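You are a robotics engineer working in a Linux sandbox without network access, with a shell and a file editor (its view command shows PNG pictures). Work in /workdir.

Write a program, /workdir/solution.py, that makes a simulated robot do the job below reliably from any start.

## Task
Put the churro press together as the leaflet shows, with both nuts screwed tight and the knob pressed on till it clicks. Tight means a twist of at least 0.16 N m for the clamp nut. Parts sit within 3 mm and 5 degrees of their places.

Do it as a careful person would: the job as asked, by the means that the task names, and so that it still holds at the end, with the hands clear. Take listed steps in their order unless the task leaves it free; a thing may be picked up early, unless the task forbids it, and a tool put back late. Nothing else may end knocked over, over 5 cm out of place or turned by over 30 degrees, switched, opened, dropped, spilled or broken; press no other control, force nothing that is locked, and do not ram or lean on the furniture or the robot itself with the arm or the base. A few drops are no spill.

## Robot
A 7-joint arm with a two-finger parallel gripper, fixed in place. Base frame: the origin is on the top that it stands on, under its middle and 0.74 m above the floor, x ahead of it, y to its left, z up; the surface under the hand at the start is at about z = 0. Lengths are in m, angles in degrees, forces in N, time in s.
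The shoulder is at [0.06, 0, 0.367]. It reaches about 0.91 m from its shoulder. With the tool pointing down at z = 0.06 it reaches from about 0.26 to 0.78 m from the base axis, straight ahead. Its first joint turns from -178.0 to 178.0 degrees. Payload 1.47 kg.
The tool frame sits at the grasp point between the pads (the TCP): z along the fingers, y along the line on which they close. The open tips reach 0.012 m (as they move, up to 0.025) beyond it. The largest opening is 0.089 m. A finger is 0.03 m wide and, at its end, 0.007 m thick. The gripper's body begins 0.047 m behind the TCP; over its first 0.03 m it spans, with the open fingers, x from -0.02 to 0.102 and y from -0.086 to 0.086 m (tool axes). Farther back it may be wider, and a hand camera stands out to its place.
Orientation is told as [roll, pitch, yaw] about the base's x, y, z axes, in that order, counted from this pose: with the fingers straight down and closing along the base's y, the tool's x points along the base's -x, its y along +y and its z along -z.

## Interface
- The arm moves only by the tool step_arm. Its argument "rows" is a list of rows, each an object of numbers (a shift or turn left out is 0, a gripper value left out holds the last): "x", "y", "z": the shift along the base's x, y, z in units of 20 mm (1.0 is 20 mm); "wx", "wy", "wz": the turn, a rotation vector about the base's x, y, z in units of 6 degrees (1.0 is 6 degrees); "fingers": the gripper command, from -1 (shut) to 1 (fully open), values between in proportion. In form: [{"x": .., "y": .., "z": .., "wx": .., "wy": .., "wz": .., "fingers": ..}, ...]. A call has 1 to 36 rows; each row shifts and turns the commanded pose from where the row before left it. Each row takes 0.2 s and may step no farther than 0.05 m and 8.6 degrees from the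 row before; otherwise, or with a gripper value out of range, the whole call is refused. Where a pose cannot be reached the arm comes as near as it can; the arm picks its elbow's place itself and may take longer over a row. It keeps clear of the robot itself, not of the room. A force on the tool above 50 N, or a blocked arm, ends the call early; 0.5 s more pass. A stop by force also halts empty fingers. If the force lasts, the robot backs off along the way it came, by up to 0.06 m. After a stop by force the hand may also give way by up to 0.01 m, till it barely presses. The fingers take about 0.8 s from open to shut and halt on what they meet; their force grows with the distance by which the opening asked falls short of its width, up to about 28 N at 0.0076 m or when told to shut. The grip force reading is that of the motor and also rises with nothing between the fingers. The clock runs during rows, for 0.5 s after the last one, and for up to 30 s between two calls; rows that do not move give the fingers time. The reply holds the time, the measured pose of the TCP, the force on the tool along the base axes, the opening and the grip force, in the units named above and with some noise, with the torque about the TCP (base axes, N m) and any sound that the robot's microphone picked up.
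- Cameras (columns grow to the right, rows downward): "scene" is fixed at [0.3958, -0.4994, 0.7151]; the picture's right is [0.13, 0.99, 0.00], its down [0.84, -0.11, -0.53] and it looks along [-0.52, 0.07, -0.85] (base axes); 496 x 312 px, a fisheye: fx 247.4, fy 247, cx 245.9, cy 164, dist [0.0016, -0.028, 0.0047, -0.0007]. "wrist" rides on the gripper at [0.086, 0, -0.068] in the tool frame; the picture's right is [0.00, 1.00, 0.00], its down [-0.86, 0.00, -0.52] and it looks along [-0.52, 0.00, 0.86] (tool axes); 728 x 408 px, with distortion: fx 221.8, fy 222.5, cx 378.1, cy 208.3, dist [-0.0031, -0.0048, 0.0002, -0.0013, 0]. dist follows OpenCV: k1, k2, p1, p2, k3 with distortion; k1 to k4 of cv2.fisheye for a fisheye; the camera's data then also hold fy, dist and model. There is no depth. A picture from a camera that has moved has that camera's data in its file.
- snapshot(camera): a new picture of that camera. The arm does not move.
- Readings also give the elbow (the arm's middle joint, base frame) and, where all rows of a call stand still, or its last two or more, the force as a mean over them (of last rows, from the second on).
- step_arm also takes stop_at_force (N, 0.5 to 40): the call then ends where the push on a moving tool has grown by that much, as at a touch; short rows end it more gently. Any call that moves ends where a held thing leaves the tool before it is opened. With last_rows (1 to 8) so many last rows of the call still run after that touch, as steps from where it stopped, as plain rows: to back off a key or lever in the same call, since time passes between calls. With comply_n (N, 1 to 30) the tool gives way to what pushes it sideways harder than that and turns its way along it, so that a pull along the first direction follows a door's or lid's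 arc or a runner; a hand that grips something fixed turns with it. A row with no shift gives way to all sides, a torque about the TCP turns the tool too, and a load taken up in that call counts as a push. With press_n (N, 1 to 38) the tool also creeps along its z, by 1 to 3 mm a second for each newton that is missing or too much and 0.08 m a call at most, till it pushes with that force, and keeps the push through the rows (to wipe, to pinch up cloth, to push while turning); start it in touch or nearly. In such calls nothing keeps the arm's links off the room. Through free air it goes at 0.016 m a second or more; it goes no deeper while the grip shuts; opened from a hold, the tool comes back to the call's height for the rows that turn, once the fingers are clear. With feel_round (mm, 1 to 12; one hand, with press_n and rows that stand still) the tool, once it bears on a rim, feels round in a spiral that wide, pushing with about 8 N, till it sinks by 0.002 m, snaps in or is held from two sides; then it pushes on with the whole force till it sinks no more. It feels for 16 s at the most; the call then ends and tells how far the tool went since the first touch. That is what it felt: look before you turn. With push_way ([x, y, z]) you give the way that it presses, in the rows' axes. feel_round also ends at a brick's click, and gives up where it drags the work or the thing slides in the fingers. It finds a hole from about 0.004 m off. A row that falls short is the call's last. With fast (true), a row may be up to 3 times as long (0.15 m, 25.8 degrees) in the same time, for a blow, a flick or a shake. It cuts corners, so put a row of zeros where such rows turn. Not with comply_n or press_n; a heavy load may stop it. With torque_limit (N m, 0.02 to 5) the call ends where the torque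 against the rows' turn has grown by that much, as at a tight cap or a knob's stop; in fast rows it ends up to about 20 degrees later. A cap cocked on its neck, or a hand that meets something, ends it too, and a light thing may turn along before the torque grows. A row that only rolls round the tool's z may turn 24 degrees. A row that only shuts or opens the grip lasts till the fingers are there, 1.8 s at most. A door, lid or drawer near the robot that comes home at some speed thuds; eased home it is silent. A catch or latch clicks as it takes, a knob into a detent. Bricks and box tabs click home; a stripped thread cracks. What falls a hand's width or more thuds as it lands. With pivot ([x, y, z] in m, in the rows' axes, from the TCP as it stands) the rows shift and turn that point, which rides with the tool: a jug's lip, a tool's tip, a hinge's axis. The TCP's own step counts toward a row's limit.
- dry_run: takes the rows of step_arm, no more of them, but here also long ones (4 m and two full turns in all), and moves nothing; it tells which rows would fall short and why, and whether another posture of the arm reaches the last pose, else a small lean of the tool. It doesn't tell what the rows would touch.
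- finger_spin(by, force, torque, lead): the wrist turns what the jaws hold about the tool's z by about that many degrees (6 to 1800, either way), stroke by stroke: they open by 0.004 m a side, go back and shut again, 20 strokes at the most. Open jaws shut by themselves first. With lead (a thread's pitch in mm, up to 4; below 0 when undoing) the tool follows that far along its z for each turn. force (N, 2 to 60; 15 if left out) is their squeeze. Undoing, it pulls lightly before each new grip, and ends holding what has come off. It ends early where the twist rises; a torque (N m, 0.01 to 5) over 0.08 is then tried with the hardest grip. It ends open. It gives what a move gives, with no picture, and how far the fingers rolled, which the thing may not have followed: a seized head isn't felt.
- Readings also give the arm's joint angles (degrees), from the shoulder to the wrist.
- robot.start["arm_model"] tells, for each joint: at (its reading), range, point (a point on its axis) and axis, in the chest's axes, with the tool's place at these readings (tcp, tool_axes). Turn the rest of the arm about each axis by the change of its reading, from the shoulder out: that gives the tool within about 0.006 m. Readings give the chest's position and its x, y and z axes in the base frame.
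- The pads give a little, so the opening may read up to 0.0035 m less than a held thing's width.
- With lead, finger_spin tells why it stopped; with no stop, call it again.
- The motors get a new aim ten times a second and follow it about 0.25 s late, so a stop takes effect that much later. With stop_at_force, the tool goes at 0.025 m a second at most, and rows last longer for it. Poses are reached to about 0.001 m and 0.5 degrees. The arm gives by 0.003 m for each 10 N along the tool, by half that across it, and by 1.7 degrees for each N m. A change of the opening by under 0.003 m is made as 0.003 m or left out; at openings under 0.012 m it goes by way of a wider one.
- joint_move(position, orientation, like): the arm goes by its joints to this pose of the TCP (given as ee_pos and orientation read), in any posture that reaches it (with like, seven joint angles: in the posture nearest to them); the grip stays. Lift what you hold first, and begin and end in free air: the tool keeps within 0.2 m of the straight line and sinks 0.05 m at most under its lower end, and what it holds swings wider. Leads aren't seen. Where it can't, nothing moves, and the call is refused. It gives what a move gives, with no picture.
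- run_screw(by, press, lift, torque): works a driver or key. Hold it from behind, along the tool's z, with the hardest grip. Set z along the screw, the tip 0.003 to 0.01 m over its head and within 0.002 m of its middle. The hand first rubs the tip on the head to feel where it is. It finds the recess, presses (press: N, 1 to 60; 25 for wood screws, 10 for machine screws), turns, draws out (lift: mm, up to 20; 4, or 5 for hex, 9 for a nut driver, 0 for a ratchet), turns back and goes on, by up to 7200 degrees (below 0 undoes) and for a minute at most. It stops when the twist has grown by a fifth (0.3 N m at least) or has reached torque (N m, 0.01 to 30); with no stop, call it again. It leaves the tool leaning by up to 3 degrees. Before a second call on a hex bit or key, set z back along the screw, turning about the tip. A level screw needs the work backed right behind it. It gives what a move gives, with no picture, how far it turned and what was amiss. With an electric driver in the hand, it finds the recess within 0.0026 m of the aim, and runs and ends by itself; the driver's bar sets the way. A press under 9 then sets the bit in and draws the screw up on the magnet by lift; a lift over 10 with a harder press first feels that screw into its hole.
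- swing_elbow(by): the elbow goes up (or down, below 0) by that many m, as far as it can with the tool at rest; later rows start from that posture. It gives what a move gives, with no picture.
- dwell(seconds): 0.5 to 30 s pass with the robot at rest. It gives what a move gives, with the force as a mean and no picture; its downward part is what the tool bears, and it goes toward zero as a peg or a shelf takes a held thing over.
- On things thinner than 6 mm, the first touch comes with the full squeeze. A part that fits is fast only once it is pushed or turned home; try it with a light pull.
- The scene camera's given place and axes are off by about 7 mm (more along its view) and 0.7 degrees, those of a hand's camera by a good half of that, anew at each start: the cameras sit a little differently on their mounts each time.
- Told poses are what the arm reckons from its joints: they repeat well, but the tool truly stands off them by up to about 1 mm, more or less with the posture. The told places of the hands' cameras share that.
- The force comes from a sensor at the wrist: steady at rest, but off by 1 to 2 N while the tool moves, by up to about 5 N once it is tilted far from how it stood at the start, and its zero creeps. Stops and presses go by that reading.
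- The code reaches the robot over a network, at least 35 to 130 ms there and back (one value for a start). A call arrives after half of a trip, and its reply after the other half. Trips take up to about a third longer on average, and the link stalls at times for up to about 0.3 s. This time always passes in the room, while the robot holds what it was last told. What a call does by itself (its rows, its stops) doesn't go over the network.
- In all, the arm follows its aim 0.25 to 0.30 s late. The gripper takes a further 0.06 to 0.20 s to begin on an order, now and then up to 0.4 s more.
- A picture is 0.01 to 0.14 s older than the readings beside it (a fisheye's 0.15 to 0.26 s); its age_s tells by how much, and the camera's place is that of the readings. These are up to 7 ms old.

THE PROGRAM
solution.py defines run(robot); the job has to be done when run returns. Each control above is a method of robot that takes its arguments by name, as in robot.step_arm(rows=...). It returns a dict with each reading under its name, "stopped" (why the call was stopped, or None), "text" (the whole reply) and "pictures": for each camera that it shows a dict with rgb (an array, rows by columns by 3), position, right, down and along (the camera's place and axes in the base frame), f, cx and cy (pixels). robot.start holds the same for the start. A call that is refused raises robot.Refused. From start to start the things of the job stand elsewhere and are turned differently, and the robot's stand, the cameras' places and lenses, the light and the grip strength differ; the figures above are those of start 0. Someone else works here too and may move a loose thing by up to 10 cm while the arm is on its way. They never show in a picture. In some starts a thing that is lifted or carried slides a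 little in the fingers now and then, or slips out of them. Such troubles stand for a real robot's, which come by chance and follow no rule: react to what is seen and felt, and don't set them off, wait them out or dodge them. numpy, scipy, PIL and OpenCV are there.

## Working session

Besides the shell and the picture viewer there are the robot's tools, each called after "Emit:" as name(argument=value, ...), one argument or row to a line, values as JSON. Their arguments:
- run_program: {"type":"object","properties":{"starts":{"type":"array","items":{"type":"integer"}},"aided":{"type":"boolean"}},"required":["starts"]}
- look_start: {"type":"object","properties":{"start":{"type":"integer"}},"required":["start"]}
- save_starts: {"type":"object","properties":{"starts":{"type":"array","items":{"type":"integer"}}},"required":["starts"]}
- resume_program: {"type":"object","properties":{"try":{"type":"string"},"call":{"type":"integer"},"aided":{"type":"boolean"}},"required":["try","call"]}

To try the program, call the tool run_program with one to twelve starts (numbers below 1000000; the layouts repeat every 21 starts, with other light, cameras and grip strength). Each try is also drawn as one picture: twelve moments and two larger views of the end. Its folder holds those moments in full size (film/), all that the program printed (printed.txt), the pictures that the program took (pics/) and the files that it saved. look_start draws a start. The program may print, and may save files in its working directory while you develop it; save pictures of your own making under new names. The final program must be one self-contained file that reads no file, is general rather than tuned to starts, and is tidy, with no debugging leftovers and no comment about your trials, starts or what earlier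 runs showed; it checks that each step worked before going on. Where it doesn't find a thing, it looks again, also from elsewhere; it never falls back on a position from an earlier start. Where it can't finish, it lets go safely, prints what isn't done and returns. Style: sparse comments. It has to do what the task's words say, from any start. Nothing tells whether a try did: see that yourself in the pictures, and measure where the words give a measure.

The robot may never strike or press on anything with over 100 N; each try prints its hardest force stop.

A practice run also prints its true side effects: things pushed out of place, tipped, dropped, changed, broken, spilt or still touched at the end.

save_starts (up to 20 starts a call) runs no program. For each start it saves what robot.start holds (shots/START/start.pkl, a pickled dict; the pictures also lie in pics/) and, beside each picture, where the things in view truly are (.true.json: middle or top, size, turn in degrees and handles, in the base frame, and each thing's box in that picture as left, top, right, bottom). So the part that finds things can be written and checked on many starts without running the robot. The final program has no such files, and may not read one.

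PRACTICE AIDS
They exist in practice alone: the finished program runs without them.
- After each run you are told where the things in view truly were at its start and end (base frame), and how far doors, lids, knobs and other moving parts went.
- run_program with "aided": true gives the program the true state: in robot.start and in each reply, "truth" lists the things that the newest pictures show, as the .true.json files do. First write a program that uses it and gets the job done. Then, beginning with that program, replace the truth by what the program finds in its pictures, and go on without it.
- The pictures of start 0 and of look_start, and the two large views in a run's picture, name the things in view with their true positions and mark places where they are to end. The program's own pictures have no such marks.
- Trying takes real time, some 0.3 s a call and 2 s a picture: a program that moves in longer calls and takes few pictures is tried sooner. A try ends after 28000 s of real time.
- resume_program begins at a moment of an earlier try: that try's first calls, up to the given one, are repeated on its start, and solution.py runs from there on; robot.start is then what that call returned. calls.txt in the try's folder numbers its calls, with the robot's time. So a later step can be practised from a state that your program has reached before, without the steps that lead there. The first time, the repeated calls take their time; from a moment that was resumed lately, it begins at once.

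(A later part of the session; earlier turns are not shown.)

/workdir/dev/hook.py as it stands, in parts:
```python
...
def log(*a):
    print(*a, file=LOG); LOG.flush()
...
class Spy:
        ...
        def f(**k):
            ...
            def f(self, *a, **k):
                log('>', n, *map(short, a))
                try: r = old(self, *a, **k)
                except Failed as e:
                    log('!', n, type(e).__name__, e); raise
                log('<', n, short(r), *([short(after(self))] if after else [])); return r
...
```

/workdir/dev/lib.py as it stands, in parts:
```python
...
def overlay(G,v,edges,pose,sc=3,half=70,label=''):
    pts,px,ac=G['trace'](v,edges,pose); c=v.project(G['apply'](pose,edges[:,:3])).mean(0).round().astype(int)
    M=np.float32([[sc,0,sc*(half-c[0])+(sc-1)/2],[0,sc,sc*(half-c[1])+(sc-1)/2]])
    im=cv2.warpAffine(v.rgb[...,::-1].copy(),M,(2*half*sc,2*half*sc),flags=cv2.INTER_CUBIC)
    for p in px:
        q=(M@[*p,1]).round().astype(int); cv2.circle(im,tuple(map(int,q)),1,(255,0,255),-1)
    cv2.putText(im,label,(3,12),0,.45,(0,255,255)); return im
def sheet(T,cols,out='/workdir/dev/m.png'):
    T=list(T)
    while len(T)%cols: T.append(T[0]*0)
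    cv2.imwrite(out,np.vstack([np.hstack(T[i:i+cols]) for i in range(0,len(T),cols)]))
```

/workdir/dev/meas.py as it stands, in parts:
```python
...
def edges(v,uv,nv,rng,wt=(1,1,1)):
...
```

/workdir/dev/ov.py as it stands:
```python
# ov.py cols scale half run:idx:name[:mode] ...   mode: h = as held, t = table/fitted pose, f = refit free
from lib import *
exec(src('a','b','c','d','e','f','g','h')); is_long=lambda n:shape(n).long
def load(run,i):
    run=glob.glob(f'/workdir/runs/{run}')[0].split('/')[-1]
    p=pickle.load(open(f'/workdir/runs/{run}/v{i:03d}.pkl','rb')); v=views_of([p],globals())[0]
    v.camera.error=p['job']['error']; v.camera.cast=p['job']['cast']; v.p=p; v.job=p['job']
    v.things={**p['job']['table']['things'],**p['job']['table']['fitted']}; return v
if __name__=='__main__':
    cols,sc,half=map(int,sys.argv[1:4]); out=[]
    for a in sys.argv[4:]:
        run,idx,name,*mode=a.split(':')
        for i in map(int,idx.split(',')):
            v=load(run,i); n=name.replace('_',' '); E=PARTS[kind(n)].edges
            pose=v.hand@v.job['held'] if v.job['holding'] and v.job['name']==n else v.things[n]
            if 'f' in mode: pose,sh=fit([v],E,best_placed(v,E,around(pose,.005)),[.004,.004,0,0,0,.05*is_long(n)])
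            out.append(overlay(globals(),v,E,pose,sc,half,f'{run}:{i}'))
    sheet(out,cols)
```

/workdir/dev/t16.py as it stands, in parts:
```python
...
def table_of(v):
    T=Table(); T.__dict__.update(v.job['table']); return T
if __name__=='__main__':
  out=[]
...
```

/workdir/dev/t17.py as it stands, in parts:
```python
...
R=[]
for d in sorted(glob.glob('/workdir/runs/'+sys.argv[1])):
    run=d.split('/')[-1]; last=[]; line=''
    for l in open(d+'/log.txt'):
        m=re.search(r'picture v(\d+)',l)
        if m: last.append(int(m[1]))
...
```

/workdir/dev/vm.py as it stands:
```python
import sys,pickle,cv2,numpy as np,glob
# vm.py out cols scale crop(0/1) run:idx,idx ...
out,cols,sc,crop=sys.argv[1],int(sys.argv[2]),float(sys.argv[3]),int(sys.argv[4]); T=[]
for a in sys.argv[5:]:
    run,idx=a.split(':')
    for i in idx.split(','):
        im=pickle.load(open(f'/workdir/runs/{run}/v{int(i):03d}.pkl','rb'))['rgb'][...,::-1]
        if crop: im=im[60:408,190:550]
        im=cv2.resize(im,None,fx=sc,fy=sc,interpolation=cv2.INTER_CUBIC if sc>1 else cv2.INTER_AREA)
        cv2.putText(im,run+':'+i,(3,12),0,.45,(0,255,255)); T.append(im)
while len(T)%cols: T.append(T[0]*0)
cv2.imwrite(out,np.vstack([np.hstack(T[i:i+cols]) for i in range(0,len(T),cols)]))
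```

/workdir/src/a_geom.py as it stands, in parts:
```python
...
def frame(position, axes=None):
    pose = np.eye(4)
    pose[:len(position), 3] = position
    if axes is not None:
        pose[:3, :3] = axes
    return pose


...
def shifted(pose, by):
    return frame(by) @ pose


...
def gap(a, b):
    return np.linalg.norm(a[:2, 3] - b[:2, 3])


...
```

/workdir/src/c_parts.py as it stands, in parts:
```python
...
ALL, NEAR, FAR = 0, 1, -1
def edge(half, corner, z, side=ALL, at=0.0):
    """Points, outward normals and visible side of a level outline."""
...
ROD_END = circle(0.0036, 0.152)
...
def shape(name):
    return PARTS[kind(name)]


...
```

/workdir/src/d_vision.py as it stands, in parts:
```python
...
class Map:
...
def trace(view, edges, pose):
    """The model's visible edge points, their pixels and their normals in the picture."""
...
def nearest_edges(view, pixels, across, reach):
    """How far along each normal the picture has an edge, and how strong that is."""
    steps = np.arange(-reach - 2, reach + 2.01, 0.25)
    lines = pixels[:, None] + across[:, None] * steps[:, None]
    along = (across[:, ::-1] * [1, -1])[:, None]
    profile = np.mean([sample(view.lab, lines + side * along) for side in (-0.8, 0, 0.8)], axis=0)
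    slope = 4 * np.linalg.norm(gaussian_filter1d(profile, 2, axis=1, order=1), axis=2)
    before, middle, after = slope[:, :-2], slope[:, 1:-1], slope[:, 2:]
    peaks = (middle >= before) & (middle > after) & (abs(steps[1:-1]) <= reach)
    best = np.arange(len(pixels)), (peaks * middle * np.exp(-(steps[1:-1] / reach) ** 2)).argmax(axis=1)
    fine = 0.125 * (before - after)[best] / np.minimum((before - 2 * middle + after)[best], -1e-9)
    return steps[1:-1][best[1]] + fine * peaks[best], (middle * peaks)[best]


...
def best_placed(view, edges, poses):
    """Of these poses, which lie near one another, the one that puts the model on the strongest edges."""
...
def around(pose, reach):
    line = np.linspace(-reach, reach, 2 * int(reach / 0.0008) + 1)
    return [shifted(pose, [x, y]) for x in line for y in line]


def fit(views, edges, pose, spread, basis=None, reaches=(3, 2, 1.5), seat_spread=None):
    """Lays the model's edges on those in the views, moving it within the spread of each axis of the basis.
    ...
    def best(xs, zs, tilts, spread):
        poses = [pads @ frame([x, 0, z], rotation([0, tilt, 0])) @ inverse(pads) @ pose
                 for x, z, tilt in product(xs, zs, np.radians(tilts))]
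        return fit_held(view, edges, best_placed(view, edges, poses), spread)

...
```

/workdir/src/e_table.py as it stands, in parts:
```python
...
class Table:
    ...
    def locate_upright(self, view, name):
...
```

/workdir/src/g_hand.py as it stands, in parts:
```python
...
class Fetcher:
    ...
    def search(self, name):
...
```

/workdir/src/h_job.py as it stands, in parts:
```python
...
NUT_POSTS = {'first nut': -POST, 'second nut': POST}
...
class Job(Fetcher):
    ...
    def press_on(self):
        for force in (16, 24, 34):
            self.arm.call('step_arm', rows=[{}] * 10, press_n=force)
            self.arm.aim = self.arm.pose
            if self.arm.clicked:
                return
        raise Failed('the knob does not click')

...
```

```bash
cd /workdir; ./L 024_start32 '> fit_part plunger' 200 170 | grep -v '^  fit' | cut -c1-190 | sed -n '8,60p'
```

```text
   #239 picture v056
> locate (v55 v56) plunger
< locate <460.7 146.0 0.0 h-0.0 t0.0>
< hover_over (<460.7 146.0 150.9 h-165.0 t180.0> True)
> close_on plunger (<460.7 146.0 150.9 h-165.0 t180.0> True)
   #240 step_ 1 t 360.3 [0.4601, 0.1457, 0.1954] [0.1, -0.1, -164.9] F [-0.1, 0.3, 0.2] M [-0.07, -0.01, -0.01] op 0.0211 0.1 
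   #241 step_ 13 4 t 363.5 [0.462, 0.1458, 0.1517] [0.1, -0.1, -164.9] F [-0.3, 0.2, 0.3] M [-0.03, -0.04, 0.01] op 0.0211 0.0 
   #242 step_ 1 t 364.7 [0.4619, 0.1457, 0.1517] [-0.2, 0.4, -164.9] F [-0.4, 0.4, 0.1] M [-0.06, -0.04, 0.0] op 0.0099 28.1 
   #243 picture v057
   #244 step_ 5 t 366.4 [0.4618, 0.1457, 0.1975] [0.0, 0.2, -165.0] F [0.3, 0.5, -0.2] M [-0.06, 0.02, 0.0] op 0.0099 27.8 
< close_on True <-2.1 1.2 151.5 h-164.9 t179.4>
< take None
> put_in plunger
> turn_for plunger
< turn_for 5.061
   #246 step_ 15 t 370.0 [0.2897, 0.2141, 0.4302] [-0.3, 0.8, -135.8] F [-0.5, -0.1, 0.4] M [0.01, -0.06, 0.01] op 0.0 21.9 ['heard: thud', 'stop 14: the held thing left 
! put_in Slipped it slipped out of the fingers
> after_slip plunger
   #247 dwell 1 t 371.6 [0.2898, 0.2144, 0.4299] [-0.4, 0.9, -135.8] F [-0.2, 0.2, 0.3] M [-0.04, -0.03, 0.01] op 0.0 21.6 
   #248 step_ 3 t 372.8 [0.2895, 0.2143, 0.4501] [-0.4, 0.9, -135.8] F [-0.1, 0.4, 0.0] M [-0.05, -0.01, 0.01] op 0.0 21.7 
   #249 step_ 1 t 374.2 [0.2895, 0.2144, 0.45] [-0.4, 0.9, -135.8] F [-0.3, 0.2, 0.0] M [-0.03, -0.04, 0.01] op 0.0595 0.0 
   #250 step_ 2 t 375.2 [0.2897, 0.2142, 0.4903] [-0.4, 0.9, -135.8] F [-0.1, 0.3, 0.0] M [-0.04, -0.01, 0.0] op 0.0595 0.0 
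   #251 picture v058
> verify plunger v58
< verify False
   #252 step_ 1 t 376.1 [0.2897, 0.2142, 0.4902] [-0.4, 0.9, -135.8] F [0.0, 0.2, 0.0] M [-0.03, 0.0, 0.0] op 0.0595 0.1 
   #253 step_ 7 t 378.1 [0.2899, 0.2141, 0.4901] [-1.0, 0.4, 178.2] F [-0.2, 0.3, 0.4] M [-0.06, -0.02, 0.0] op 0.0595 0.0 
   #254 picture v059
> verify plunger v59
< verify True
< after_slip True
< fit_part None
> fit_part bar
> take bar
> hover_over bar
   #256 step_ 13 t 381.6 [0.2516, -0.1296, 0.2795] [-0.3, 0.0, 96.0] F [-0.1, 0.5, 0.2] M [-0.06, -0.01, 0.0] op 0.0595 0.0 
   #257 joint t 382.8 [0.2516, -0.1299, 0.2796] [-0.2, 0.1, 96.1] F [-0.4, 0.4, 0.3] M [-0.06, -0.07, -0.01] op 0.0595 0.1 
   #258 picture v060
   #259 step_ 1 t 384.4 [0.2519, -0.1298, 0.28] [-0.3, 0.1, 96.1] F [-0.3, 0.4, 0.2] M [-0.05, -0.05, 0.01] op 0.0477 0.1 
   #260 step_ 6 t 386.2 [0.252, -0.1295, 0.0866] [0.0, -0.2, 96.1] F [-0.1, 0.1, 0.2] M [-0.03, -0.01, 0.02] op 0.0477 0.0 
   #261 picture v061
> locate (v60 v61) bar
< locate <252.0 -127.7 0.0 h97.0 t0.0>
< hover_over (<252.0 -127.7 26.5 h97.0 t180.0> True)
> close_on bar (<252.0 -127.7 26.5 h97.0 t180.0> True)
   #262 step_ 1 t 387.4 [0.2523, -0.128, 0.0715] [0.0, -0.1, 97.0] F [0.0, 0.2, 0.2] M [-0.03, 0.0, 0.01] op 0.0477 0.0 
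   #263 step_ 13 4 t 390.6 [0.2525, -0.1277, 0.0264] [-0.1, -0.2, 97.1] F [-0.1, 0.3, 0.2] M [-0.04, -0.01, 0.01] op 0.0477 0.1 
   #264 step_ 1 t 391.8 [0.2524, -0.1276, 0.0265] [-0.1, -0.2, 97.1] F [-0.2, -0.1, 0.0] M [-0.15, -0.03, -0.01] op 0.0358 27.7 
   #265 picture v062
   #266 step_ 5 t 393.5 [0.252, -0.1276, 0.0715] [0.0, -0.2, 97.0] F [0.2, 0.0, -2.3] M [-0.01, 0.02, 0.0] op 0.0358 27.5 
< close_on True <0.8 0.5 25.3 h0.1 t179.6>
< take None
> put_in bar
```

```bash
cd /workdir; ./L 024_start22 '#47 ' 70 200 | grep -vE 'step_ [0-9]+ t.*op 0.08[89]|picture v01[3-9]' | cut -c1-200 | head -48; grep -h 'left the tool' runs/02[24]*/log.txt | sed -E 's/ F \[.*op/ op/; s/ J \[[^]]*\]//' | cut -c1-200
```

```text
   #47 step_ 8 t 98.8 [0.4668, 0.0361, 0.3303] [-0.1, 0.2, -150.0] F [-0.1, -0.4, -0.3] M [0.07, -0.01, 0.01] op 0.0 21.4 ['heard: thud', 'stop 4: the held thing left the tool']
! put_in Slipped it slipped out of the fingers
> after_slip pan
   #48 dwell 1 t 100.4 [0.4667, 0.036, 0.3303] [-0.1, 0.2, -150.1] F [0.1, -0.2, -0.4] M [0.03, 0.01, 0.0] op 0.0 21.8 
   #49 step_ 3 t 101.6 [0.4666, 0.036, 0.3802] [-0.1, 0.2, -150.1] F [-0.1, -0.3, -0.3] M [0.04, -0.02, 0.0] op 0.0 22.3 
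< after_slip False
> take pan
> hover_over pan
> search pan
> survey 14
   #52 joint t 108.3 [0.1408, 0.3302, 0.4199] [0.2, 0.2, -65.2] F [0.2, -0.2, 0.3] M [0.03, 0.02, 0.01] op 0.0888 0.1 
   #60 joint t 119.2 [0.3797, 0.08, 0.4196] [0.0, 0.1, -123.9] F [-0.4, -0.2, 0.2] M [0.04, -0.06, 0.01] op 0.0888 0.0 
   #65 joint t 125.8 [0.3146, -0.2823, 0.4202] [23.8, 23.9, 179.2] F [-0.2, -0.4, -0.3] M [0.07, -0.05, 0.03] op 0.0888 0.0 
< survey (v13 v14 v15 v16 v17 v18 v19)
< search None
   #72 joint t 138.8 [0.6607, 0.0478, 0.28] [-0.2, 0.0, -103.8] F [-0.5, -0.1, -0.2] M [0.02, -0.1, 0.01] op 0.0888 0.0 
   #73 picture v020
   #74 step_ 1 t 140.3 [0.6606, 0.0473, 0.2801] [-0.1, 0.0, -104.0] F [-0.6, -0.5, -0.4] M [0.08, -0.1, 0.0] op 0.0679 0.1 
   #75 step_ 6 t 142.2 [0.6607, 0.0469, 0.0847] [-0.1, -0.1, -104.0] F [-0.1, -0.4, -0.3] M [0.06, -0.01, 0.01] op 0.0679 0.0 
   #76 picture v021
> locate (v20 v21) pan
  fit <653.6 26.5 0.0 h73.2 t0.0> inhand <-21.1 -1.6 84.7 h-177.2 t179.8> 0.69
  fit <653.6 26.5 0.0 h73.3 t0.0> inhand <-21.1 -1.6 84.7 h-177.3 t179.8> 0.72
< locate <653.6 26.5 0.0 h73.3 t0.0>
< hover_over (<659.4 45.6 24.8 h-106.7 t180.0> False)
> close_on pan (<659.4 45.6 24.8 h-106.7 t180.0> False)
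   #77 step_ 1 t 143.3 [0.6595, 0.0459, 0.0704] [0.0, 0.0, -106.8] F [-0.2, -0.5, 0.3] M [0.07, -0.04, 0.01] op 0.0679 0.0 
   #78 step_ 13 4 t 146.5 [0.6594, 0.0456, 0.0241] [0.0, 0.0, -106.7] F [-0.4, -0.3, 0.0] M [0.05, -0.06, 0.01] op 0.0679 0.1 
   #79 step_ 1 t 147.8 [0.6593, 0.0456, 0.0242] [0.0, 0.0, -106.7] F [-0.5, -0.3, 0.4] M [0.02, -0.05, -0.01] op 0.0559 28.1 
   #80 picture v022
  fit <653.9 26.2 -0.3 h74.2 t0.0> inhand <-19.7 0.2 24.7 h179.0 t179.9> 0.45
   #81 step_ 5 t 149.6 [0.6591, 0.0456, 0.069] [0.0, 0.0, -106.7] F [-0.6, -0.4, -0.7] M [0.06, -0.09, 0.01] op 0.0559 28.3 
< close_on True <-19.7 0.2 24.7 h179.0 t179.9>
> set_down
> spot_for_held
< spot_for_held <347.0 212.8 24.7 h-116.0 t179.9>
   #84 step_ 15 t 153.7 [0.3471, 0.2128, 0.0993] [0.0, 0.1, -115.8] F [-0.4, -0.2, -0.6] M [0.03, -0.06, 0.01] op 0.0559 28.2 
   #85 step_ 3 t 154.9 [0.3467, 0.2122, 0.0493] [0.1, 0.1, -115.8] F [-0.4, -0.4, -0.5] M [0.06, -0.06, 0.0] op 0.0559 28.0 
   #86 step_ 7 2 t 156.9 [0.3468, 0.2132, 0.0302] [0.0, 0.0, -115.8] F [-0.2, -0.4, -0.7] M [0.06, -0.03, 0.01] op 0.0559 28.0 
   #87 step_ 13 1.5 t 159.8 [0.3468, 0.2132, 0.0245] [0.0, 0.0, -115.8] F [0.0, -0.2, 0.1] M [0.02, 0.01, 0.01] op 0.0559 28.1 ["stop 11: FORCE"]
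   #88 step_ 1 t 161.0 [0.3468, 0.2132, 0.0245] [0.0, 0.0, -115.8] F [-0.1, -0.1, -0.1] M [0.01, -0.01, 0.0] op 0.0679 0.0 
   #89 dwell 0.5 t 162.1 [0.3468, 0.2132, 0.0245] [0.0, 0.0, -115.8] F [0.0, -0.1, -0.1] M [0.02, 0.01, 0.0] op 0.0679 0.0 
   #90 step_ 5 t 163.8 [0.3463, 0.2125, 0.0946] [0.0, 0.0, -115.8] F [-0.4, -0.3, -0.4] M [0.05, -0.06, 0.0] op 0.0679 0.1 
< set_down None
> hover_over pan
   #92 step_ 7 t 166.0 [0.3138, 0.2058, 0.2801] [0.1, 0.3, -115.0] F [-0.2, -0.8, 0.1] M [0.12, -0.03, 0.01] op 0.0679 0.1 
   #93 picture v023
   #94 step_ 1 t 167.9 [0.3141, 0.2058, 0.28] [0.0, 0.2, -115.0] F [-0.2, -0.8, 0.1] M [0.13, -0.02, 0.0] op 0.0208 0.1 
   #78 step_ 14 t 141.2 [0.4414, 0.0371, 0.3303] [-0.1, 0.0, 166.3] op 12: the held thing left the tool; the commanded pose is now the measured one']
   #218 step_ 5 t 330.6 [0.2105, -0.2115, 0.1962] [0.0, 0.1, 119.8] op 5: the held thing left the tool; the commanded pose is now the measured one']
   #102 step_ 6 t 167.6 [0.2434, 0.6029, 0.1016] [0.1, 10.9, -102.5] op 5: the held thing left the tool; the commanded pose is now the measured one']
   #72 step_ 14 t 128.6 [0.4876, 0.385, 0.3297] [-0.2, 0.2, -135.5] op 8: the held thing left the tool; the commanded pose is now the measured one']
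   #113 step_ 14 t 185.1 [0.4786, 0.4173, 0.2246] [-0.2, 0.2, -132.4] op 5: the held thing left the tool; the commanded pose is now the measured one']
   #356 step_ 14 t 510.0 [0.2549, -0.2011, 0.2428] [-0.2, 0.2, 129.1] op 5: the held thing left the tool; the commanded pose is now the measured one']
   #47 step_ 8 t 98.8 [0.4668, 0.0361, 0.3303] [-0.1, 0.2, -150.0] op 4: the held thing left the tool; the commanded pose is now the measured one']
   #246 step_ 15 t 370.0 [0.2897, 0.2141, 0.4302] [-0.3, 0.8, -135.8] op 14: the held thing left the tool; the commanded pose is now the measured one']
   #120 step_ 14 t 197.4 [0.5231, 0.3078, 0.329] [0.0, 0.2, -147.1] op 11: the held thing left the tool; the commanded pose is now the measured one']
```

```bash
cd /workdir; ./L 024_start28 '> screw_down second' 22 420 | sed -E 's/ M \[[^]]*\]//' ; echo; ./L 024_start33 '> put_in first' 42 330 | grep -v '^  fit' | sed -E 's/ M \[[^]]*\]//'
```

```text
> screw_down second nut
   #334 finge 600 15 0.25 1.5 t 695.3 [0.1807, 0.1198, 0.2665] [0.6, -0.3, -119.5] F [-0.2, -0.4, 0.4] op 0.0449 0.1 ['fingers rolled: 600.0', 'strokes: 5']
   #335 step_ 1 t 696.1 [0.1808, 0.1197, 0.2666] [0.2, 0.3, -119.5] F [0.0, -0.3, 0.1] op 0.0449 0.1 
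   #336 finge 600 15 0.25 1.5 t 736.2 [0.181, 0.1206, 0.2657] [0.8, 0.5, -179.9] F [-0.3, -0.4, -0.3] op 0.0449 0.1 ['fingers rolled: 600.0', 'strokes: 5']
   #337 step_ 1 t 737.0 [0.1812, 0.1205, 0.2658] [-0.3, -0.1, -179.8] F [-0.1, -0.5, -0.1] op 0.0449 0.2 
   #338 swing 0.2 t 738.1 [0.181, 0.1204, 0.2655] [-0.3, -0.1, -179.9] F [0.0, -0.4, 0.2] op 0.0449 0.0 ['out of reach, approached as far as the arm can: row 1']
   #339 finge 600 15 0.25 1.5 t 778.1 [0.1807, 0.1199, 0.2644] [-0.1, 0.4, 120.0] F [-0.1, -0.3, 0.2] op 0.0449 0.1 ['fingers rolled: 600.0', 'strokes: 5']
   #340 step_ 1 t 778.9 [0.1807, 0.1198, 0.2643] [-0.3, -0.1, 120.0] F [0.2, -0.3, -0.1] op 0.0449 0.1 
   #341 swing 0.2 t 780.6 [0.1808, 0.1198, 0.2645] [-0.3, -0.1, 120.0] F [-0.1, -0.5, 0.1] op 0.0449 0.0 ['out of reach, approached as far as the arm can: row 1']
   #342 finge 600 15 0.25 1.5 t 816.7 [0.1807, 0.12, 0.2639] [-0.4, 0.2, 142.4] F [0.0, -0.6, -0.1] op 0.0449 0.1 ['fingers rolled: 350.0', 'strokes: 4', 'stopped: the twist at the wrist rose to the torque asked for']
   #343 step_ 1 t 817.5 [0.1807, 0.1199, 0.2636] [0.0, -0.2, 142.5] F [-0.1, -0.2, 0.2] op 0.0449 0.1 
   #344 swing 0.2 t 818.5 [0.1807, 0.1199, 0.2636] [-0.1, -0.2, 142.4] F [-0.2, -0.5, 0.2] op 0.0449 0.1 ['out of reach, approached as far as the arm can: row 1']
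   #345 finge -1200 25 -1.5 t 895.1 [0.1807, 0.1198, 0.2676] [0.3, 0.2, -7.8] F [0.0, -0.6, 0.3] op 0.0449 0.1 ['fingers rolled: -931.0', 'strokes: 7']
   #346 step_ 1 t 895.9 [0.1806, 0.12, 0.2676] [-0.2, 0.1, -7.8] F [0.0, -0.2, 0.2] op 0.0449 0.1 
   #347 swing 0.2 t 897.1 [0.1807, 0.1198, 0.2675] [-0.1, 0.0, -7.8] F [-0.1, -0.2, 0.4] op 0.0449 0.1 ['out of reach, approached as far as the arm can: row 1']
! screw_down Failed the second nut does not screw down
! put_in Failed the second nut does not screw down
> start_afresh
   #348 step_ 4 t 898.5 [0.2161, 0.1552, 0.3598] [-0.1, 0.0, -7.8] F [0.0, -0.1, 0.2] op 0.0449 0.1 
   #349 step_ 1 t 900.3 [0.2161, 0.1553, 0.3597] [-0.1, 0.0, -7.8] F [0.0, 0.0, 0.3] op 0.0884 0.0 
   #350 joint t 901.7 [0.2161, 0.1551, 0.36] [-0.1, 0.1, -7.7] F [-0.2, -0.5, 0.0] op 0.0884 0.1 
   #351 step_ 14 t 905.1 [0.236, 0.1313, 0.3374] [-0.1, -0.1, -114.7] F [-0.2, -0.6, -0.1] op 0.0884 0.2 

> put_in first nut
> turn_for first nut
< turn_for 1.047
   #1113 step_ 14 t 1349.8 [0.5212, 0.1226, 0.3298] [0.0, -0.4, -139.2] F [0.7, 0.2, -0.6] op 0.0312 24.6 
   #1114 step_ 8 t 1352.2 [0.3829, 0.041, 0.33] [0.0, -0.5, -96.3] F [0.5, -0.1, -0.4] op 0.0299 23.9 
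   #1115 step_ 2 t 1353.2 [0.3828, 0.041, 0.297] [0.0, -0.5, -96.2] F [0.4, 0.1, -0.5] op 0.0299 23.6 
> check_held
   #1116 picture v266
< check_held False <0.6 0.7 27.3 h165.0 t179.6>
   #1117 step_ 4 t 1354.7 [0.3828, 0.0414, 0.2845] [-0.1, -0.5, -96.2] F [0.4, 0.0, -0.3] op 0.0299 24.1 
> lower <383.6 41.6 232.0 h98.7 t0.0> 0.245 0.2405
   #1118 step_ 15 2.5 t 1357.8 [0.3838, 0.0406, 0.2677] [0.5, -0.5, -96.8] F [1.3, -0.5, -0.1] op 0.0299 23.7 ["stop 13: FORCE"]
< lower None <384.8 40.8 240.4 h98.2 t0.4>
> check_held
   #1119 picture v267
! check_held Failed the first nut is not seen in the fingers
! put_in Failed the first nut is not seen in the fingers
> start_afresh
> put_away
   #1120 step_ 7 10 t 1359.0 [0.3838, 0.0406, 0.2677] [0.4, -0.4, -96.7] F [1.4, -0.2, -0.2] op 0.0297 24.0 ["stop 2: FORCE"]
   #1121 step_ 1 t 1360.2 [0.3828, 0.0408, 0.2677] [0.4, -0.5, -96.7] F [0.6, 0.0, -0.2] op 0.0429 0.0 
< put_away None
   #1122 step_ 3 t 1361.4 [0.3826, 0.0413, 0.3603] [0.5, -0.4, -96.7] F [0.2, 0.1, 0.1] op 0.0429 0.0 
   #1123 step_ 1 t 1362.8 [0.3828, 0.0406, 0.3606] [0.5, -0.4, -96.7] F [0.6, 0.0, -0.4] op 0.0884 0.1 
   #1124 step_ 14 t 1366.2 [0.4207, 0.0698, 0.329] [0.4, 0.1, 157.0] F [0.6, -0.4, -0.4] op 0.0884 0.0 
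   #1125 joint t 1367.3 [0.4211, 0.0687, 0.3295] [0.3, 0.2, 157.1] F [0.6, -0.4, -0.2] op 0.0884 0.1 
   #1126 step_ 10 t 1369.9 [0.4449, 0.0906, 0.3103] [0.1, 0.1, 88.7] F [0.6, 0.1, -0.4] op 0.0884 0.0 
   #1127 step_ 2 t 1370.9 [0.4448, 0.0906, 0.3103] [0.1, 0.1, 88.8] F [0.6, 0.0, -0.2] op 0.0884 0.0 
   #1128 picture v268
   #1129 step_ 12 t 1374.0 [0.4444, 0.0903, 0.31] [0.1, 0.1, 168.8] F [0.4, -0.2, -0.4] op 0.0884 0.1 
   #1130 step_ 2 t 1375.0 [0.4444, 0.0903, 0.3101] [0.1, 0.1, 168.7] F [0.6, -0.3, -0.5] op 0.0884 0.0 
   #1131 picture v269
   #1132 step_ 14 t 1378.5 [0.4439, 0.0904, 0.3095] [0.2, 0.1, -91.2] F [0.8, -0.2, -0.4] op 0.0884 0.1 
   #1133 step_ 2 t 1379.5 [0.444, 0.0904, 0.3094] [0.2, 0.1, -91.3] F [0.7, -0.1, -0.3] op 0.0884 0.1 
   #1134 picture v270
   #1135 step_ 12 t 1382.5 [0.4444, 0.0906, 0.3095] [0.1, 0.1, -11.4] F [0.8, -0.5, -0.4] op 0.0884 0.2 
   #1136 joint t 1383.7 [0.4445, 0.0908, 0.3101] [0.1, 0.2, -11.4] F [0.7, -0.6, -0.2] op 0.0884 0.1 
   #1137 step_ 2 t 1384.7 [0.4446, 0.0908, 0.3103] [0.1, 0.1, -11.5] F [0.8, -0.4, -0.2] op 0.0884 0.2 
   #1138 picture v271
```

```bash
cd /workdir; ./L 024_start33 '> fit_part first' 400 230 | grep -E 'close_on|locate|fit <|FORCE|step_ 1 .* 2[0-9]\.[0-9] |picture|set_down' | head -30 | sed -E 's/ M \[[^]]*\]//'; cd dev; python3 vm.py m.png 4 1.2 1 024_start22:21,22,24,11 024_start33:266,267 024_start32:58,59
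```

```text
   #346 picture v078
   #349 picture v079
> locate (v78 v79) first nut
  fit <570.0 49.6 0.0 h-0.0 t0.0> inhand <4.6 2.1 89.3 h-150.4 t170.1> 0.77
  fit <570.0 49.6 0.0 h-0.0 t0.0> inhand <4.6 2.1 89.3 h-150.4 t170.1> 0.77
< locate <570.0 49.6 0.0 h-0.0 t0.0>
> close_on first nut (<569.1 49.1 28.9 h-150.0 t170.0> False)
   #352 step_ 1 t 508.1 [0.5685, 0.0499, 0.0277] [0.0, -9.8, -150.0] F [0.0, -0.6, -0.2] op 0.0319 25.1 
   #353 picture v080
  fit <569.9 49.8 0.6 h0.0 t0.0> inhand <6.4 0.9 26.8 h-150.5 t170.1> 0.73
< close_on True <6.4 0.9 26.8 h-150.5 t170.1>
> set_down
   #360 step_ 13 1.5 t 518.8 [0.6104, 0.2579, 0.0276] [-0.1, -9.7, -130.1] F [0.1, -0.7, 0.3] op 0.0319 24.4 ["stop 11: FORCE"]
< set_down None
   #366 picture v081
   #369 picture v082
> locate (v81 v82) first nut
  fit <611.0 258.4 0.0 h20.0 t0.0> inhand <0.2 -1.7 87.7 h179.8 t179.6> 0.81
  fit <611.0 258.4 0.0 h20.0 t0.0> inhand <0.2 -1.7 87.7 h179.8 t179.6> 0.81
< locate <611.0 258.4 0.0 h20.0 t0.0>
> close_on first nut (<611.0 258.4 27.7 h-160.0 t180.0> True)
   #372 step_ 1 t 533.6 [0.6103, 0.2584, 0.0271] [-0.2, -0.1, -160.1] F [0.2, -0.7, -0.2] op 0.0308 24.8 
   #373 picture v083
  fit <611.3 257.6 -0.1 h20.0 t0.0> inhand <1.3 0.8 27.3 h179.9 t179.8> 0.15
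< close_on False <6.4 0.9 26.8 h-150.5 t170.1>
   #378 picture v084
   #381 picture v085
> locate (v84 v85) first nut
  fit <611.2 257.7 0.0 h20.0 t0.0> inhand <1.6 0.3 87.5 h179.9 t179.8> 0.79
  fit <611.2 257.7 0.0 h20.0 t0.0> inhand <1.6 0.3 87.5 h179.9 t179.8> 0.79
```

View /workdir/dev/m.png

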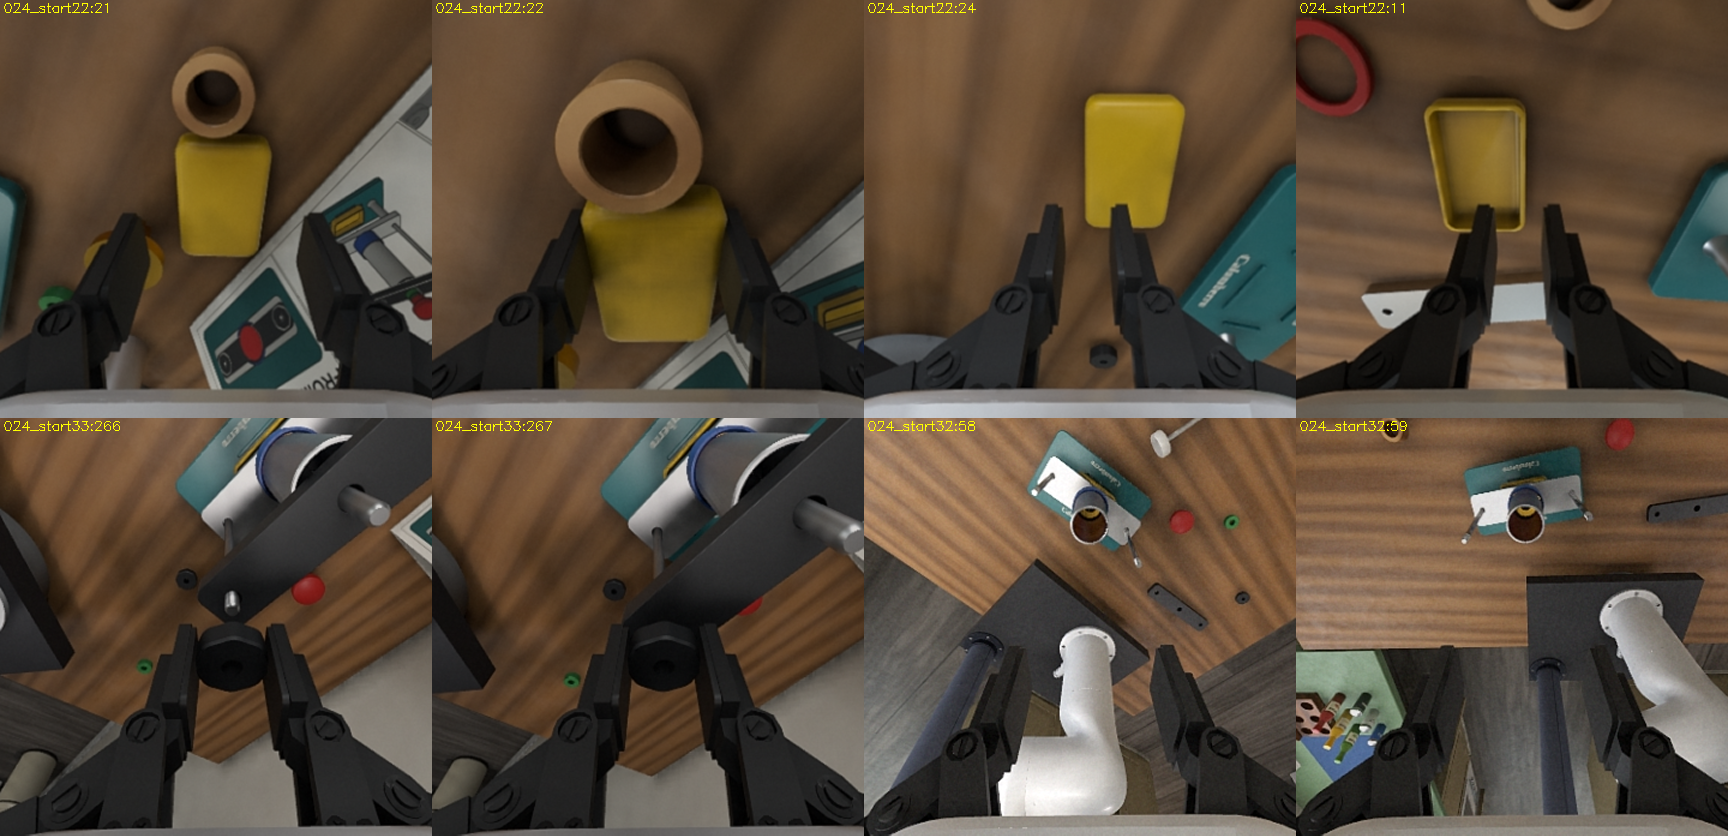

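```bash
cd /workdir/dev; cat > t20.py <<'E'
from t16 import *
out=[]
for run,i in [('024_start33',83),('024_start33',266),('024_start33',267),('024_start33',80)]:
    v=load(run,i); E=shape('nut').edges
    pose=v.hand@v.job['held'] if v.job['holding'] else v.things['first nut']
    pts,px,ac=trace(v,E,pose); off,st=nearest_edges(v,px,ac,2); print(run,i,len(pts),np.percentile(st,[10,30,50,70,90]).round(2), (abs(off)<.7).mean())
    v.rgb=np.uint8((v.rgb*4.).clip(0,255)); out.append(overlay(globals(),v,E[:0:-9],pose,4,50,f'{i}'))
sheet(out,4)
E
python3 t20.py
```

```text
024_start33 83 82 [ 0.56  0.68  0.81  1.14 13.25] 0.3902439024390244
024_start33 266 82 [ 0.42  1.02  1.21  2.5  15.36] 0.45121951219512196
024_start33 267 82 [ 0.46  0.94  1.11  1.49 13.7 ] 0.5
024_start33 80 86 [1.54 5.66 6.69 7.73 8.44] 0.4186046511627907
```

View /workdir/dev/m.png

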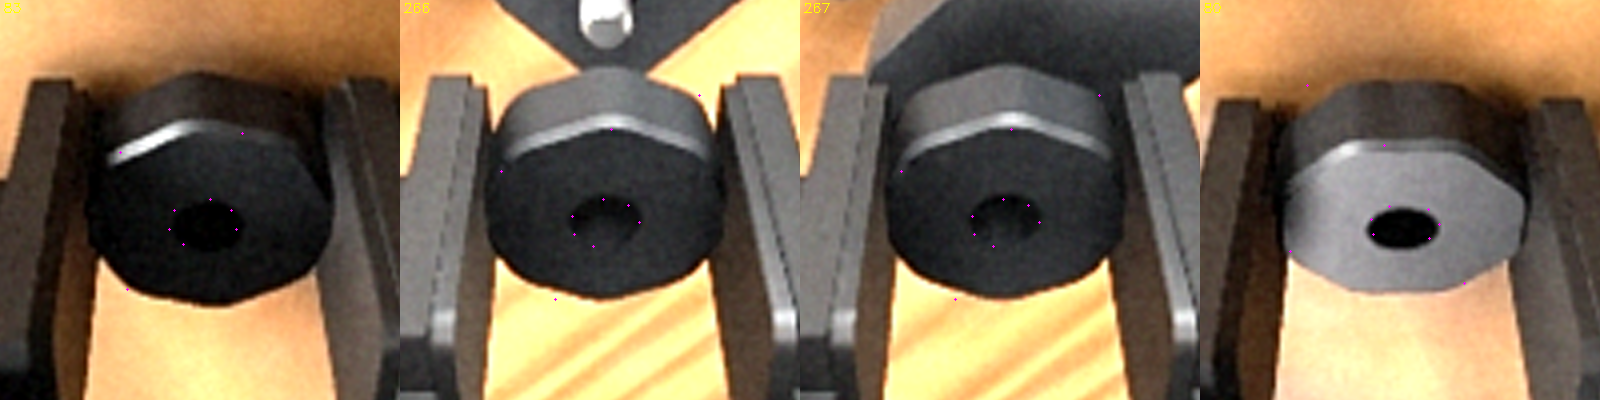

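```bash
cd /workdir; python3 - <<'E'
def sub(f,a,b,c=1):
    s=open(f).read(); assert a in s,(f,a); open(f,'w').write(s.replace(a,b,c))
sub('src/d_vision.py','''    return steps[1:-1][best[1]] + fine * peaks[best], (middle * peaks)[best]''','''    darkness = (18 / (profile[..., 0].mean(axis=1).clip(0) + 1)).clip(1, 2.5)
    return steps[1:-1][best[1]] + fine * peaks[best], (middle * peaks)[best] * darkness''')
E
cd dev; cat > t21.py <<'E'
from t16 import *
import re
out=[]
def events(g,pat):
    for d in sorted(glob.glob('/workdir/runs/'+g)):
        last=[]
        for l in open(d+'/log.txt'):
            m=re.search(r'picture v(\d+)',l)
            if m: last.append(int(m[1]))
            m=re.match(pat,l.strip())
            if m: yield d.split('/')[-1],last[:],m
if __name__=='__main__':
  for run,last,m in events('02[124]*',r'> verify plunger'):
    v=load(run,last[-1]); place=frame([*v.things['barrel'][:2,3],0.108])
    pose,sh=fit([v],ROD_END,best_placed(v,ROD_END,around(place,.003)),[.0015,.0015,.0005,0,0,0]); _,px,ac=trace(v,ROD_END,pose); o,st=nearest_edges(v,px,ac,1.5)
    print(run,last[-1],'%.2f'%sh,np.median(st).round(1),end=' | '); out.append(overlay(globals(),v,ROD_END[::4],pose,2,60,run))
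  sheet(out,7); print()
  inner=edge((0.0422, 0.0252), 0.0052, 0.017, NEAR)
  for run,last,m in events('02[124]*',r'> locate .* pan'):
    if last[-1]>30: continue
    v=load(run,last[-1]); T=table_of(v); pose,sh=T.locate_upright(v,'pan')
    if pose is None: continue
    r=[]
    for e in (inner,edge((0.0422, 0.0252), 0.0052, 0.017, FAR),edge((0.0422, 0.0252), 0.0052, 0.003, FAR)):
        _,px,ac=trace(v,e,pose); o,st=nearest_edges(v,px,ac,1.5); r.append(np.median(st).round(1) if len(st) else -1)
    print(run[4:],last[-1],'%.2f'%sh,*r,end=' | ')
E
python3 t21.py
```

```text
021_start15 51 0.00 10.7 | 021_start9 51 0.00 26.5 | 022_start21 57 0.00 19.1 | 022_start25 67 1.00 22.0 | 022_start26 51 1.00 9.1 | 022_start27 56 1.00 15.0 | 022_start28 48 0.00 8.4 | 022_start31 64 0.00 12.5 | 022_start32 63 1.00 20.7 | 022_start33 79 0.00 38.0 | 024_start20 55 1.00 13.1 | 024_start28 49 0.75 17.3 | 024_start29 55 1.00 15.8 | 024_start32 58 0.81 2.9 | 024_start32 59 0.44 3.0 | 024_start33 65 1.00 9.1 | 
start15 11 0.98 12.8 10.6 4.6 | start9 11 1.00 8.1 11.5 2.8 | start21 11 0.94 13.0 4.9 2.2 | start25 12 0.99 15.2 9.0 5.5 | start26 11 0.94 12.6 8.2 3.1 | start27 11 0.95 15.1 9.4 2.9 | start28 11 0.88 22.1 10.7 3.5 | start29 12 0.96 17.5 8.7 2.7 | start31 12 1.00 10.8 10.5 3.2 | start32 11 1.00 19.7 6.8 2.7 | start33 12 0.94 10.0 14.4 3.5 | start20 11 1.00 14.0 14.9 0.0 | start22 11 0.98 9.9 9.9 2.5 | start22 21 0.72 2.9 0.0 0.5 | start22 24 0.81 2.6 0.0 0.4 | start22 26 0.60 1.3 0.0 0.4 | start22 28 0.81 2.5 0.0 0.4 | start22 30 0.76 2.7 0.0 0.5 | start28 11 0.89 20.6 10.9 4.1 | start29 12 0.94 15.3 8.3 2.7 | start32 11 1.00 18.6 7.1 2.4 | start33 12 0.99 10.6 13.6 4.7 | 
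```

View /workdir/dev/m.png

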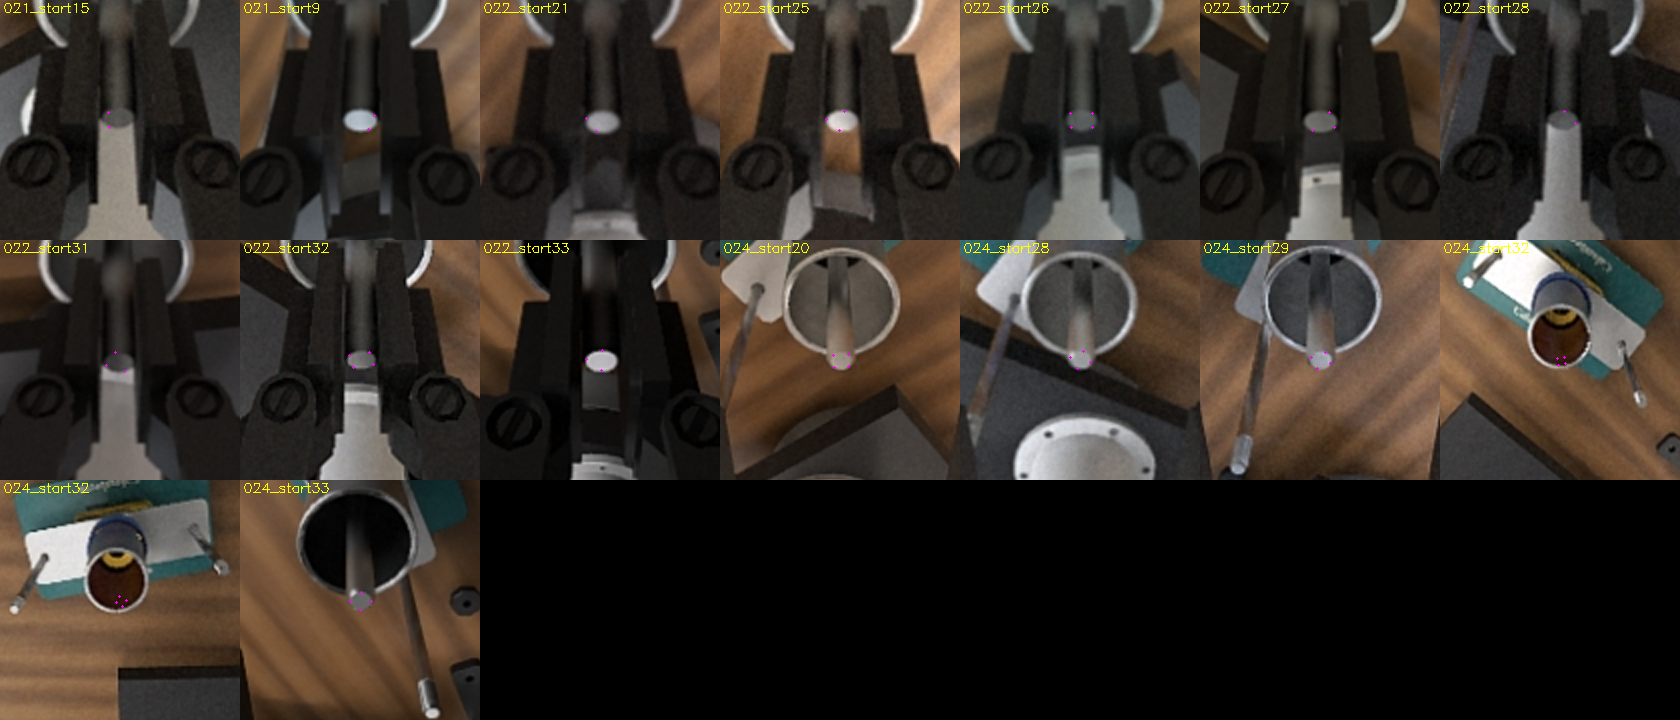

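```bash
cd /workdir/dev; cat > t22.py <<'E'
from t21 import *
def hop(v,name,sp):
    T=table_of(v); e=shape(name).edges
    place=T.things['stand']@frame([NUT_POSTS[name],0,0.232]) if name!='knob' else frame([*T.fitted['plunger'][:2,3],0.248])
    g=best_placed(v,e,[shifted(place,[x,y,up]) for up in np.arange(-0.002,0.016,0.0005) for x in (-.001,0,.001) for y in (-.001,0,.001)])
    p,sh=fit([v],e,g,[sp,sp,0.002,0,0,0]); return '%.1f(%.1f) %.2f'%(p[2,3]*1e3,gap(p,place)*1e3,sh),p
out=[]
for pat in (r'> screw_down (.*)',r'> verify (\w+ nut)',r'> press_on()',r'> verify (knob)'):
    print('\n',pat)
    for run,last,m in events('02[124]*',pat):
        v=load(run,last[-1]); s,p=hop(v,m[1] or 'knob',.0007); print(run[9:],s,end=' | ')
        if 'nut' in pat and run>'024': out.append(overlay(globals(),v,shape('nut').edges[::3],p,3,40,run))
sheet(out,7)
E
python3 t22.py; grep -h 'finge' ../runs/024_start2[09]/log.txt | sed -E 's/ F \[.*J/ J/' | cut -c1-190 | head -16
```

```text
 > screw_down (.*)
20 238.7(1.6) 0.78 | 20 239.3(0.9) 0.79 | 28 240.0(1.0) 0.79 | 28 237.3(1.7) 0.82 | 29 240.7(1.3) 0.83 | 29 241.5(0.9) 0.84 | 32 241.9(0.8) 0.73 | 32 239.8(1.6) 0.82 | 
 > verify (\w+ nut)
15 228.7(1.6) 0.49 | 15 228.6(1.4) 0.46 | 9 230.1(1.3) 0.37 | 9 229.9(1.2) 0.33 | 21 230.3(1.0) 0.39 | 21 230.3(0.7) 0.44 | 25 230.2(1.0) 0.43 | 25 229.8(1.0) 0.48 | 26 229.5(1.5) 0.33 | 26 229.4(1.2) 0.26 | 27 229.5(1.5) 0.39 | 27 229.7(1.5) 0.35 | 28 229.2(1.4) 0.47 | 31 229.2(1.2) 0.35 | 31 229.0(1.1) 0.38 | 33 229.9(1.0) 0.26 | 20 230.3(1.3) 0.74 | 20 231.5(0.2) 0.85 | 28 231.7(0.8) 0.68 | 29 233.1(1.1) 0.78 | 29 235.6(1.3) 0.78 | 32 235.2(1.2) 0.79 | 32 233.5(0.2) 0.76 | 
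 > press_on()
15 262.2(1.1) 0.30 | 9 247.2(1.6) 0.21 | 21 262.0(1.2) 0.35 | 25 263.6(0.2) 0.40 | 26 260.7(1.2) 0.33 | 27 262.4(1.1) 0.15 | 31 262.9(1.4) 0.15 | 20 249.4(0.8) 0.85 | 29 251.2(1.7) 0.89 | 32 246.2(1.0) 0.93 | 
 > verify (knob)
15 262.2(1.1) 0.30 | 9 247.2(1.6) 0.21 | 21 262.0(1.2) 0.35 | 25 263.6(0.2) 0.40 | 26 260.7(1.2) 0.33 | 27 262.4(1.1) 0.15 | 31 262.9(1.4) 0.15 | 20 247.5(1.0) 1.00 | 29 249.0(1.4) 0.98 |    #321 finge 600 15 0.25 1.5 t 500.6 [0.2941, -0.2562, 0.2655] [0.2, 0.2, -31.3] J [-82, -23, 33, 146, 15, 54, 152] ['fingers rolled: 600.0', 'strokes: 4']
   #324 finge 600 15 0.25 1.5 t 550.6 [0.2943, -0.2561, 0.2631] [0.8, 0.4, 88.5] J [-38, -19, -9, 147, -5, 52, 48] ['fingers rolled: 600.0', 'strokes: 5']
   #326 finge 600 15 0.25 1.5 t 591.6 [0.2935, -0.2561, 0.2609] [-0.5, 0.5, 28.2] J [-45, -19, -2, 148, -2, 51, 106] ['fingers rolled: 600.0', 'strokes: 5']
   #328 finge 600 15 0.25 1.5 t 627.8 [0.2937, -0.2563, 0.259] [-0.2, 0.8, 79.5] J [-36, -20, -11, 148, -5, 50, 57] ['fingers rolled: 351.0', 'strokes: 4', 'stopped: the twist at the wrist r
   #357 finge 600 15 0.25 1.5 t 711.1 [0.2828, -0.1003, 0.264] [0.4, 0.4, 168.4] J [-12, -46, -12, 164, -10, 61, -4] ['fingers rolled: 600.0', 'strokes: 5']
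   #359 finge 600 15 0.25 1.5 t 755.6 [0.2836, -0.1003, 0.2614] [-0.2, 0.1, 109.7] J [-8, -46, -16, 164, -13, 61, 57] ['fingers rolled: 600.0', 'strokes: 4']
   #361 finge 600 15 0.25 1.5 t 799.2 [0.2828, -0.1001, 0.2594] [-0.3, 0.1, 50.5] J [-17, -45, -7, 165, -6, 60, 110] ['fingers rolled: 600.0', 'strokes: 4']
   #363 finge 600 15 0.25 1.5 t 838.0 [0.2837, -0.1012, 0.2591] [0.1, 0.0, 107.5] J [4, -48, -28, 164, -23, 63, 68] ['fingers rolled: 363.0', 'strokes: 4', 'stopped: the twist at the wrist r
   #338 finge 600 15 0.25 1.5 t 517.7 [0.291, -0.4278, 0.2661] [-1.3, 0.1, 134.3] J [-46, 7, -17, 119, 4, 54, -19] ['fingers rolled: 600.0', 'strokes: 5']
   #340 finge 600 15 0.25 1.5 t 559.2 [0.2908, -0.428, 0.264] [0.2, 0.3, 74.3] J [-35, 8, -28, 119, 4, 54, 41] ['fingers rolled: 600.0', 'strokes: 5']
   #343 finge 600 15 0.25 1.5 t 602.3 [0.2908, -0.4277, 0.2605] [0.7, -0.5, 14.2] J [-11, 13, -54, 119, 13, 55, 94] ['fingers rolled: 600.0', 'strokes: 5']
   #346 finge 600 15 0.25 1.5 t 641.4 [0.291, -0.4274, 0.2581] [0.0, 0.4, 70.7] J [-17, 10, -46, 120, 9, 53, 41] ['fingers rolled: 355.0', 'strokes: 5', 'stopped: the twist at the wrist rose
   #407 finge 600 15 0.25 1.5 t 752.8 [0.2771, -0.2721, 0.2651] [-0.2, 0.5, -36.0] J [-87, -22, 34, 146, 15, 54, 152] ['fingers rolled: 600.0', 'strokes: 4']
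   #410 finge 600 15 0.25 1.5 t 803.1 [0.2774, -0.2723, 0.2629] [-0.8, 0.5, 83.7] J [-42, -20, -10, 148, -4, 51, 48] ['fingers rolled: 600.0', 'strokes: 5']
   #412 finge 600 15 0.25 1.5 t 843.8 [0.2783, -0.2717, 0.2612] [-0.3, -0.8, 24.1] J [-47, -19, -5, 148, -1, 51, 105] ['fingers rolled: 600.0', 'strokes: 5']
   #414 finge 600 15 0.25 1.5 t 880.8 [0.2773, -0.2725, 0.2602] [0.2, -0.3, 77.7] J [-38, -19, -13, 147, -5, 52, 55] ['fingers rolled: 358.0', 'strokes: 4', 'stopped: the twist at the wrist 
```

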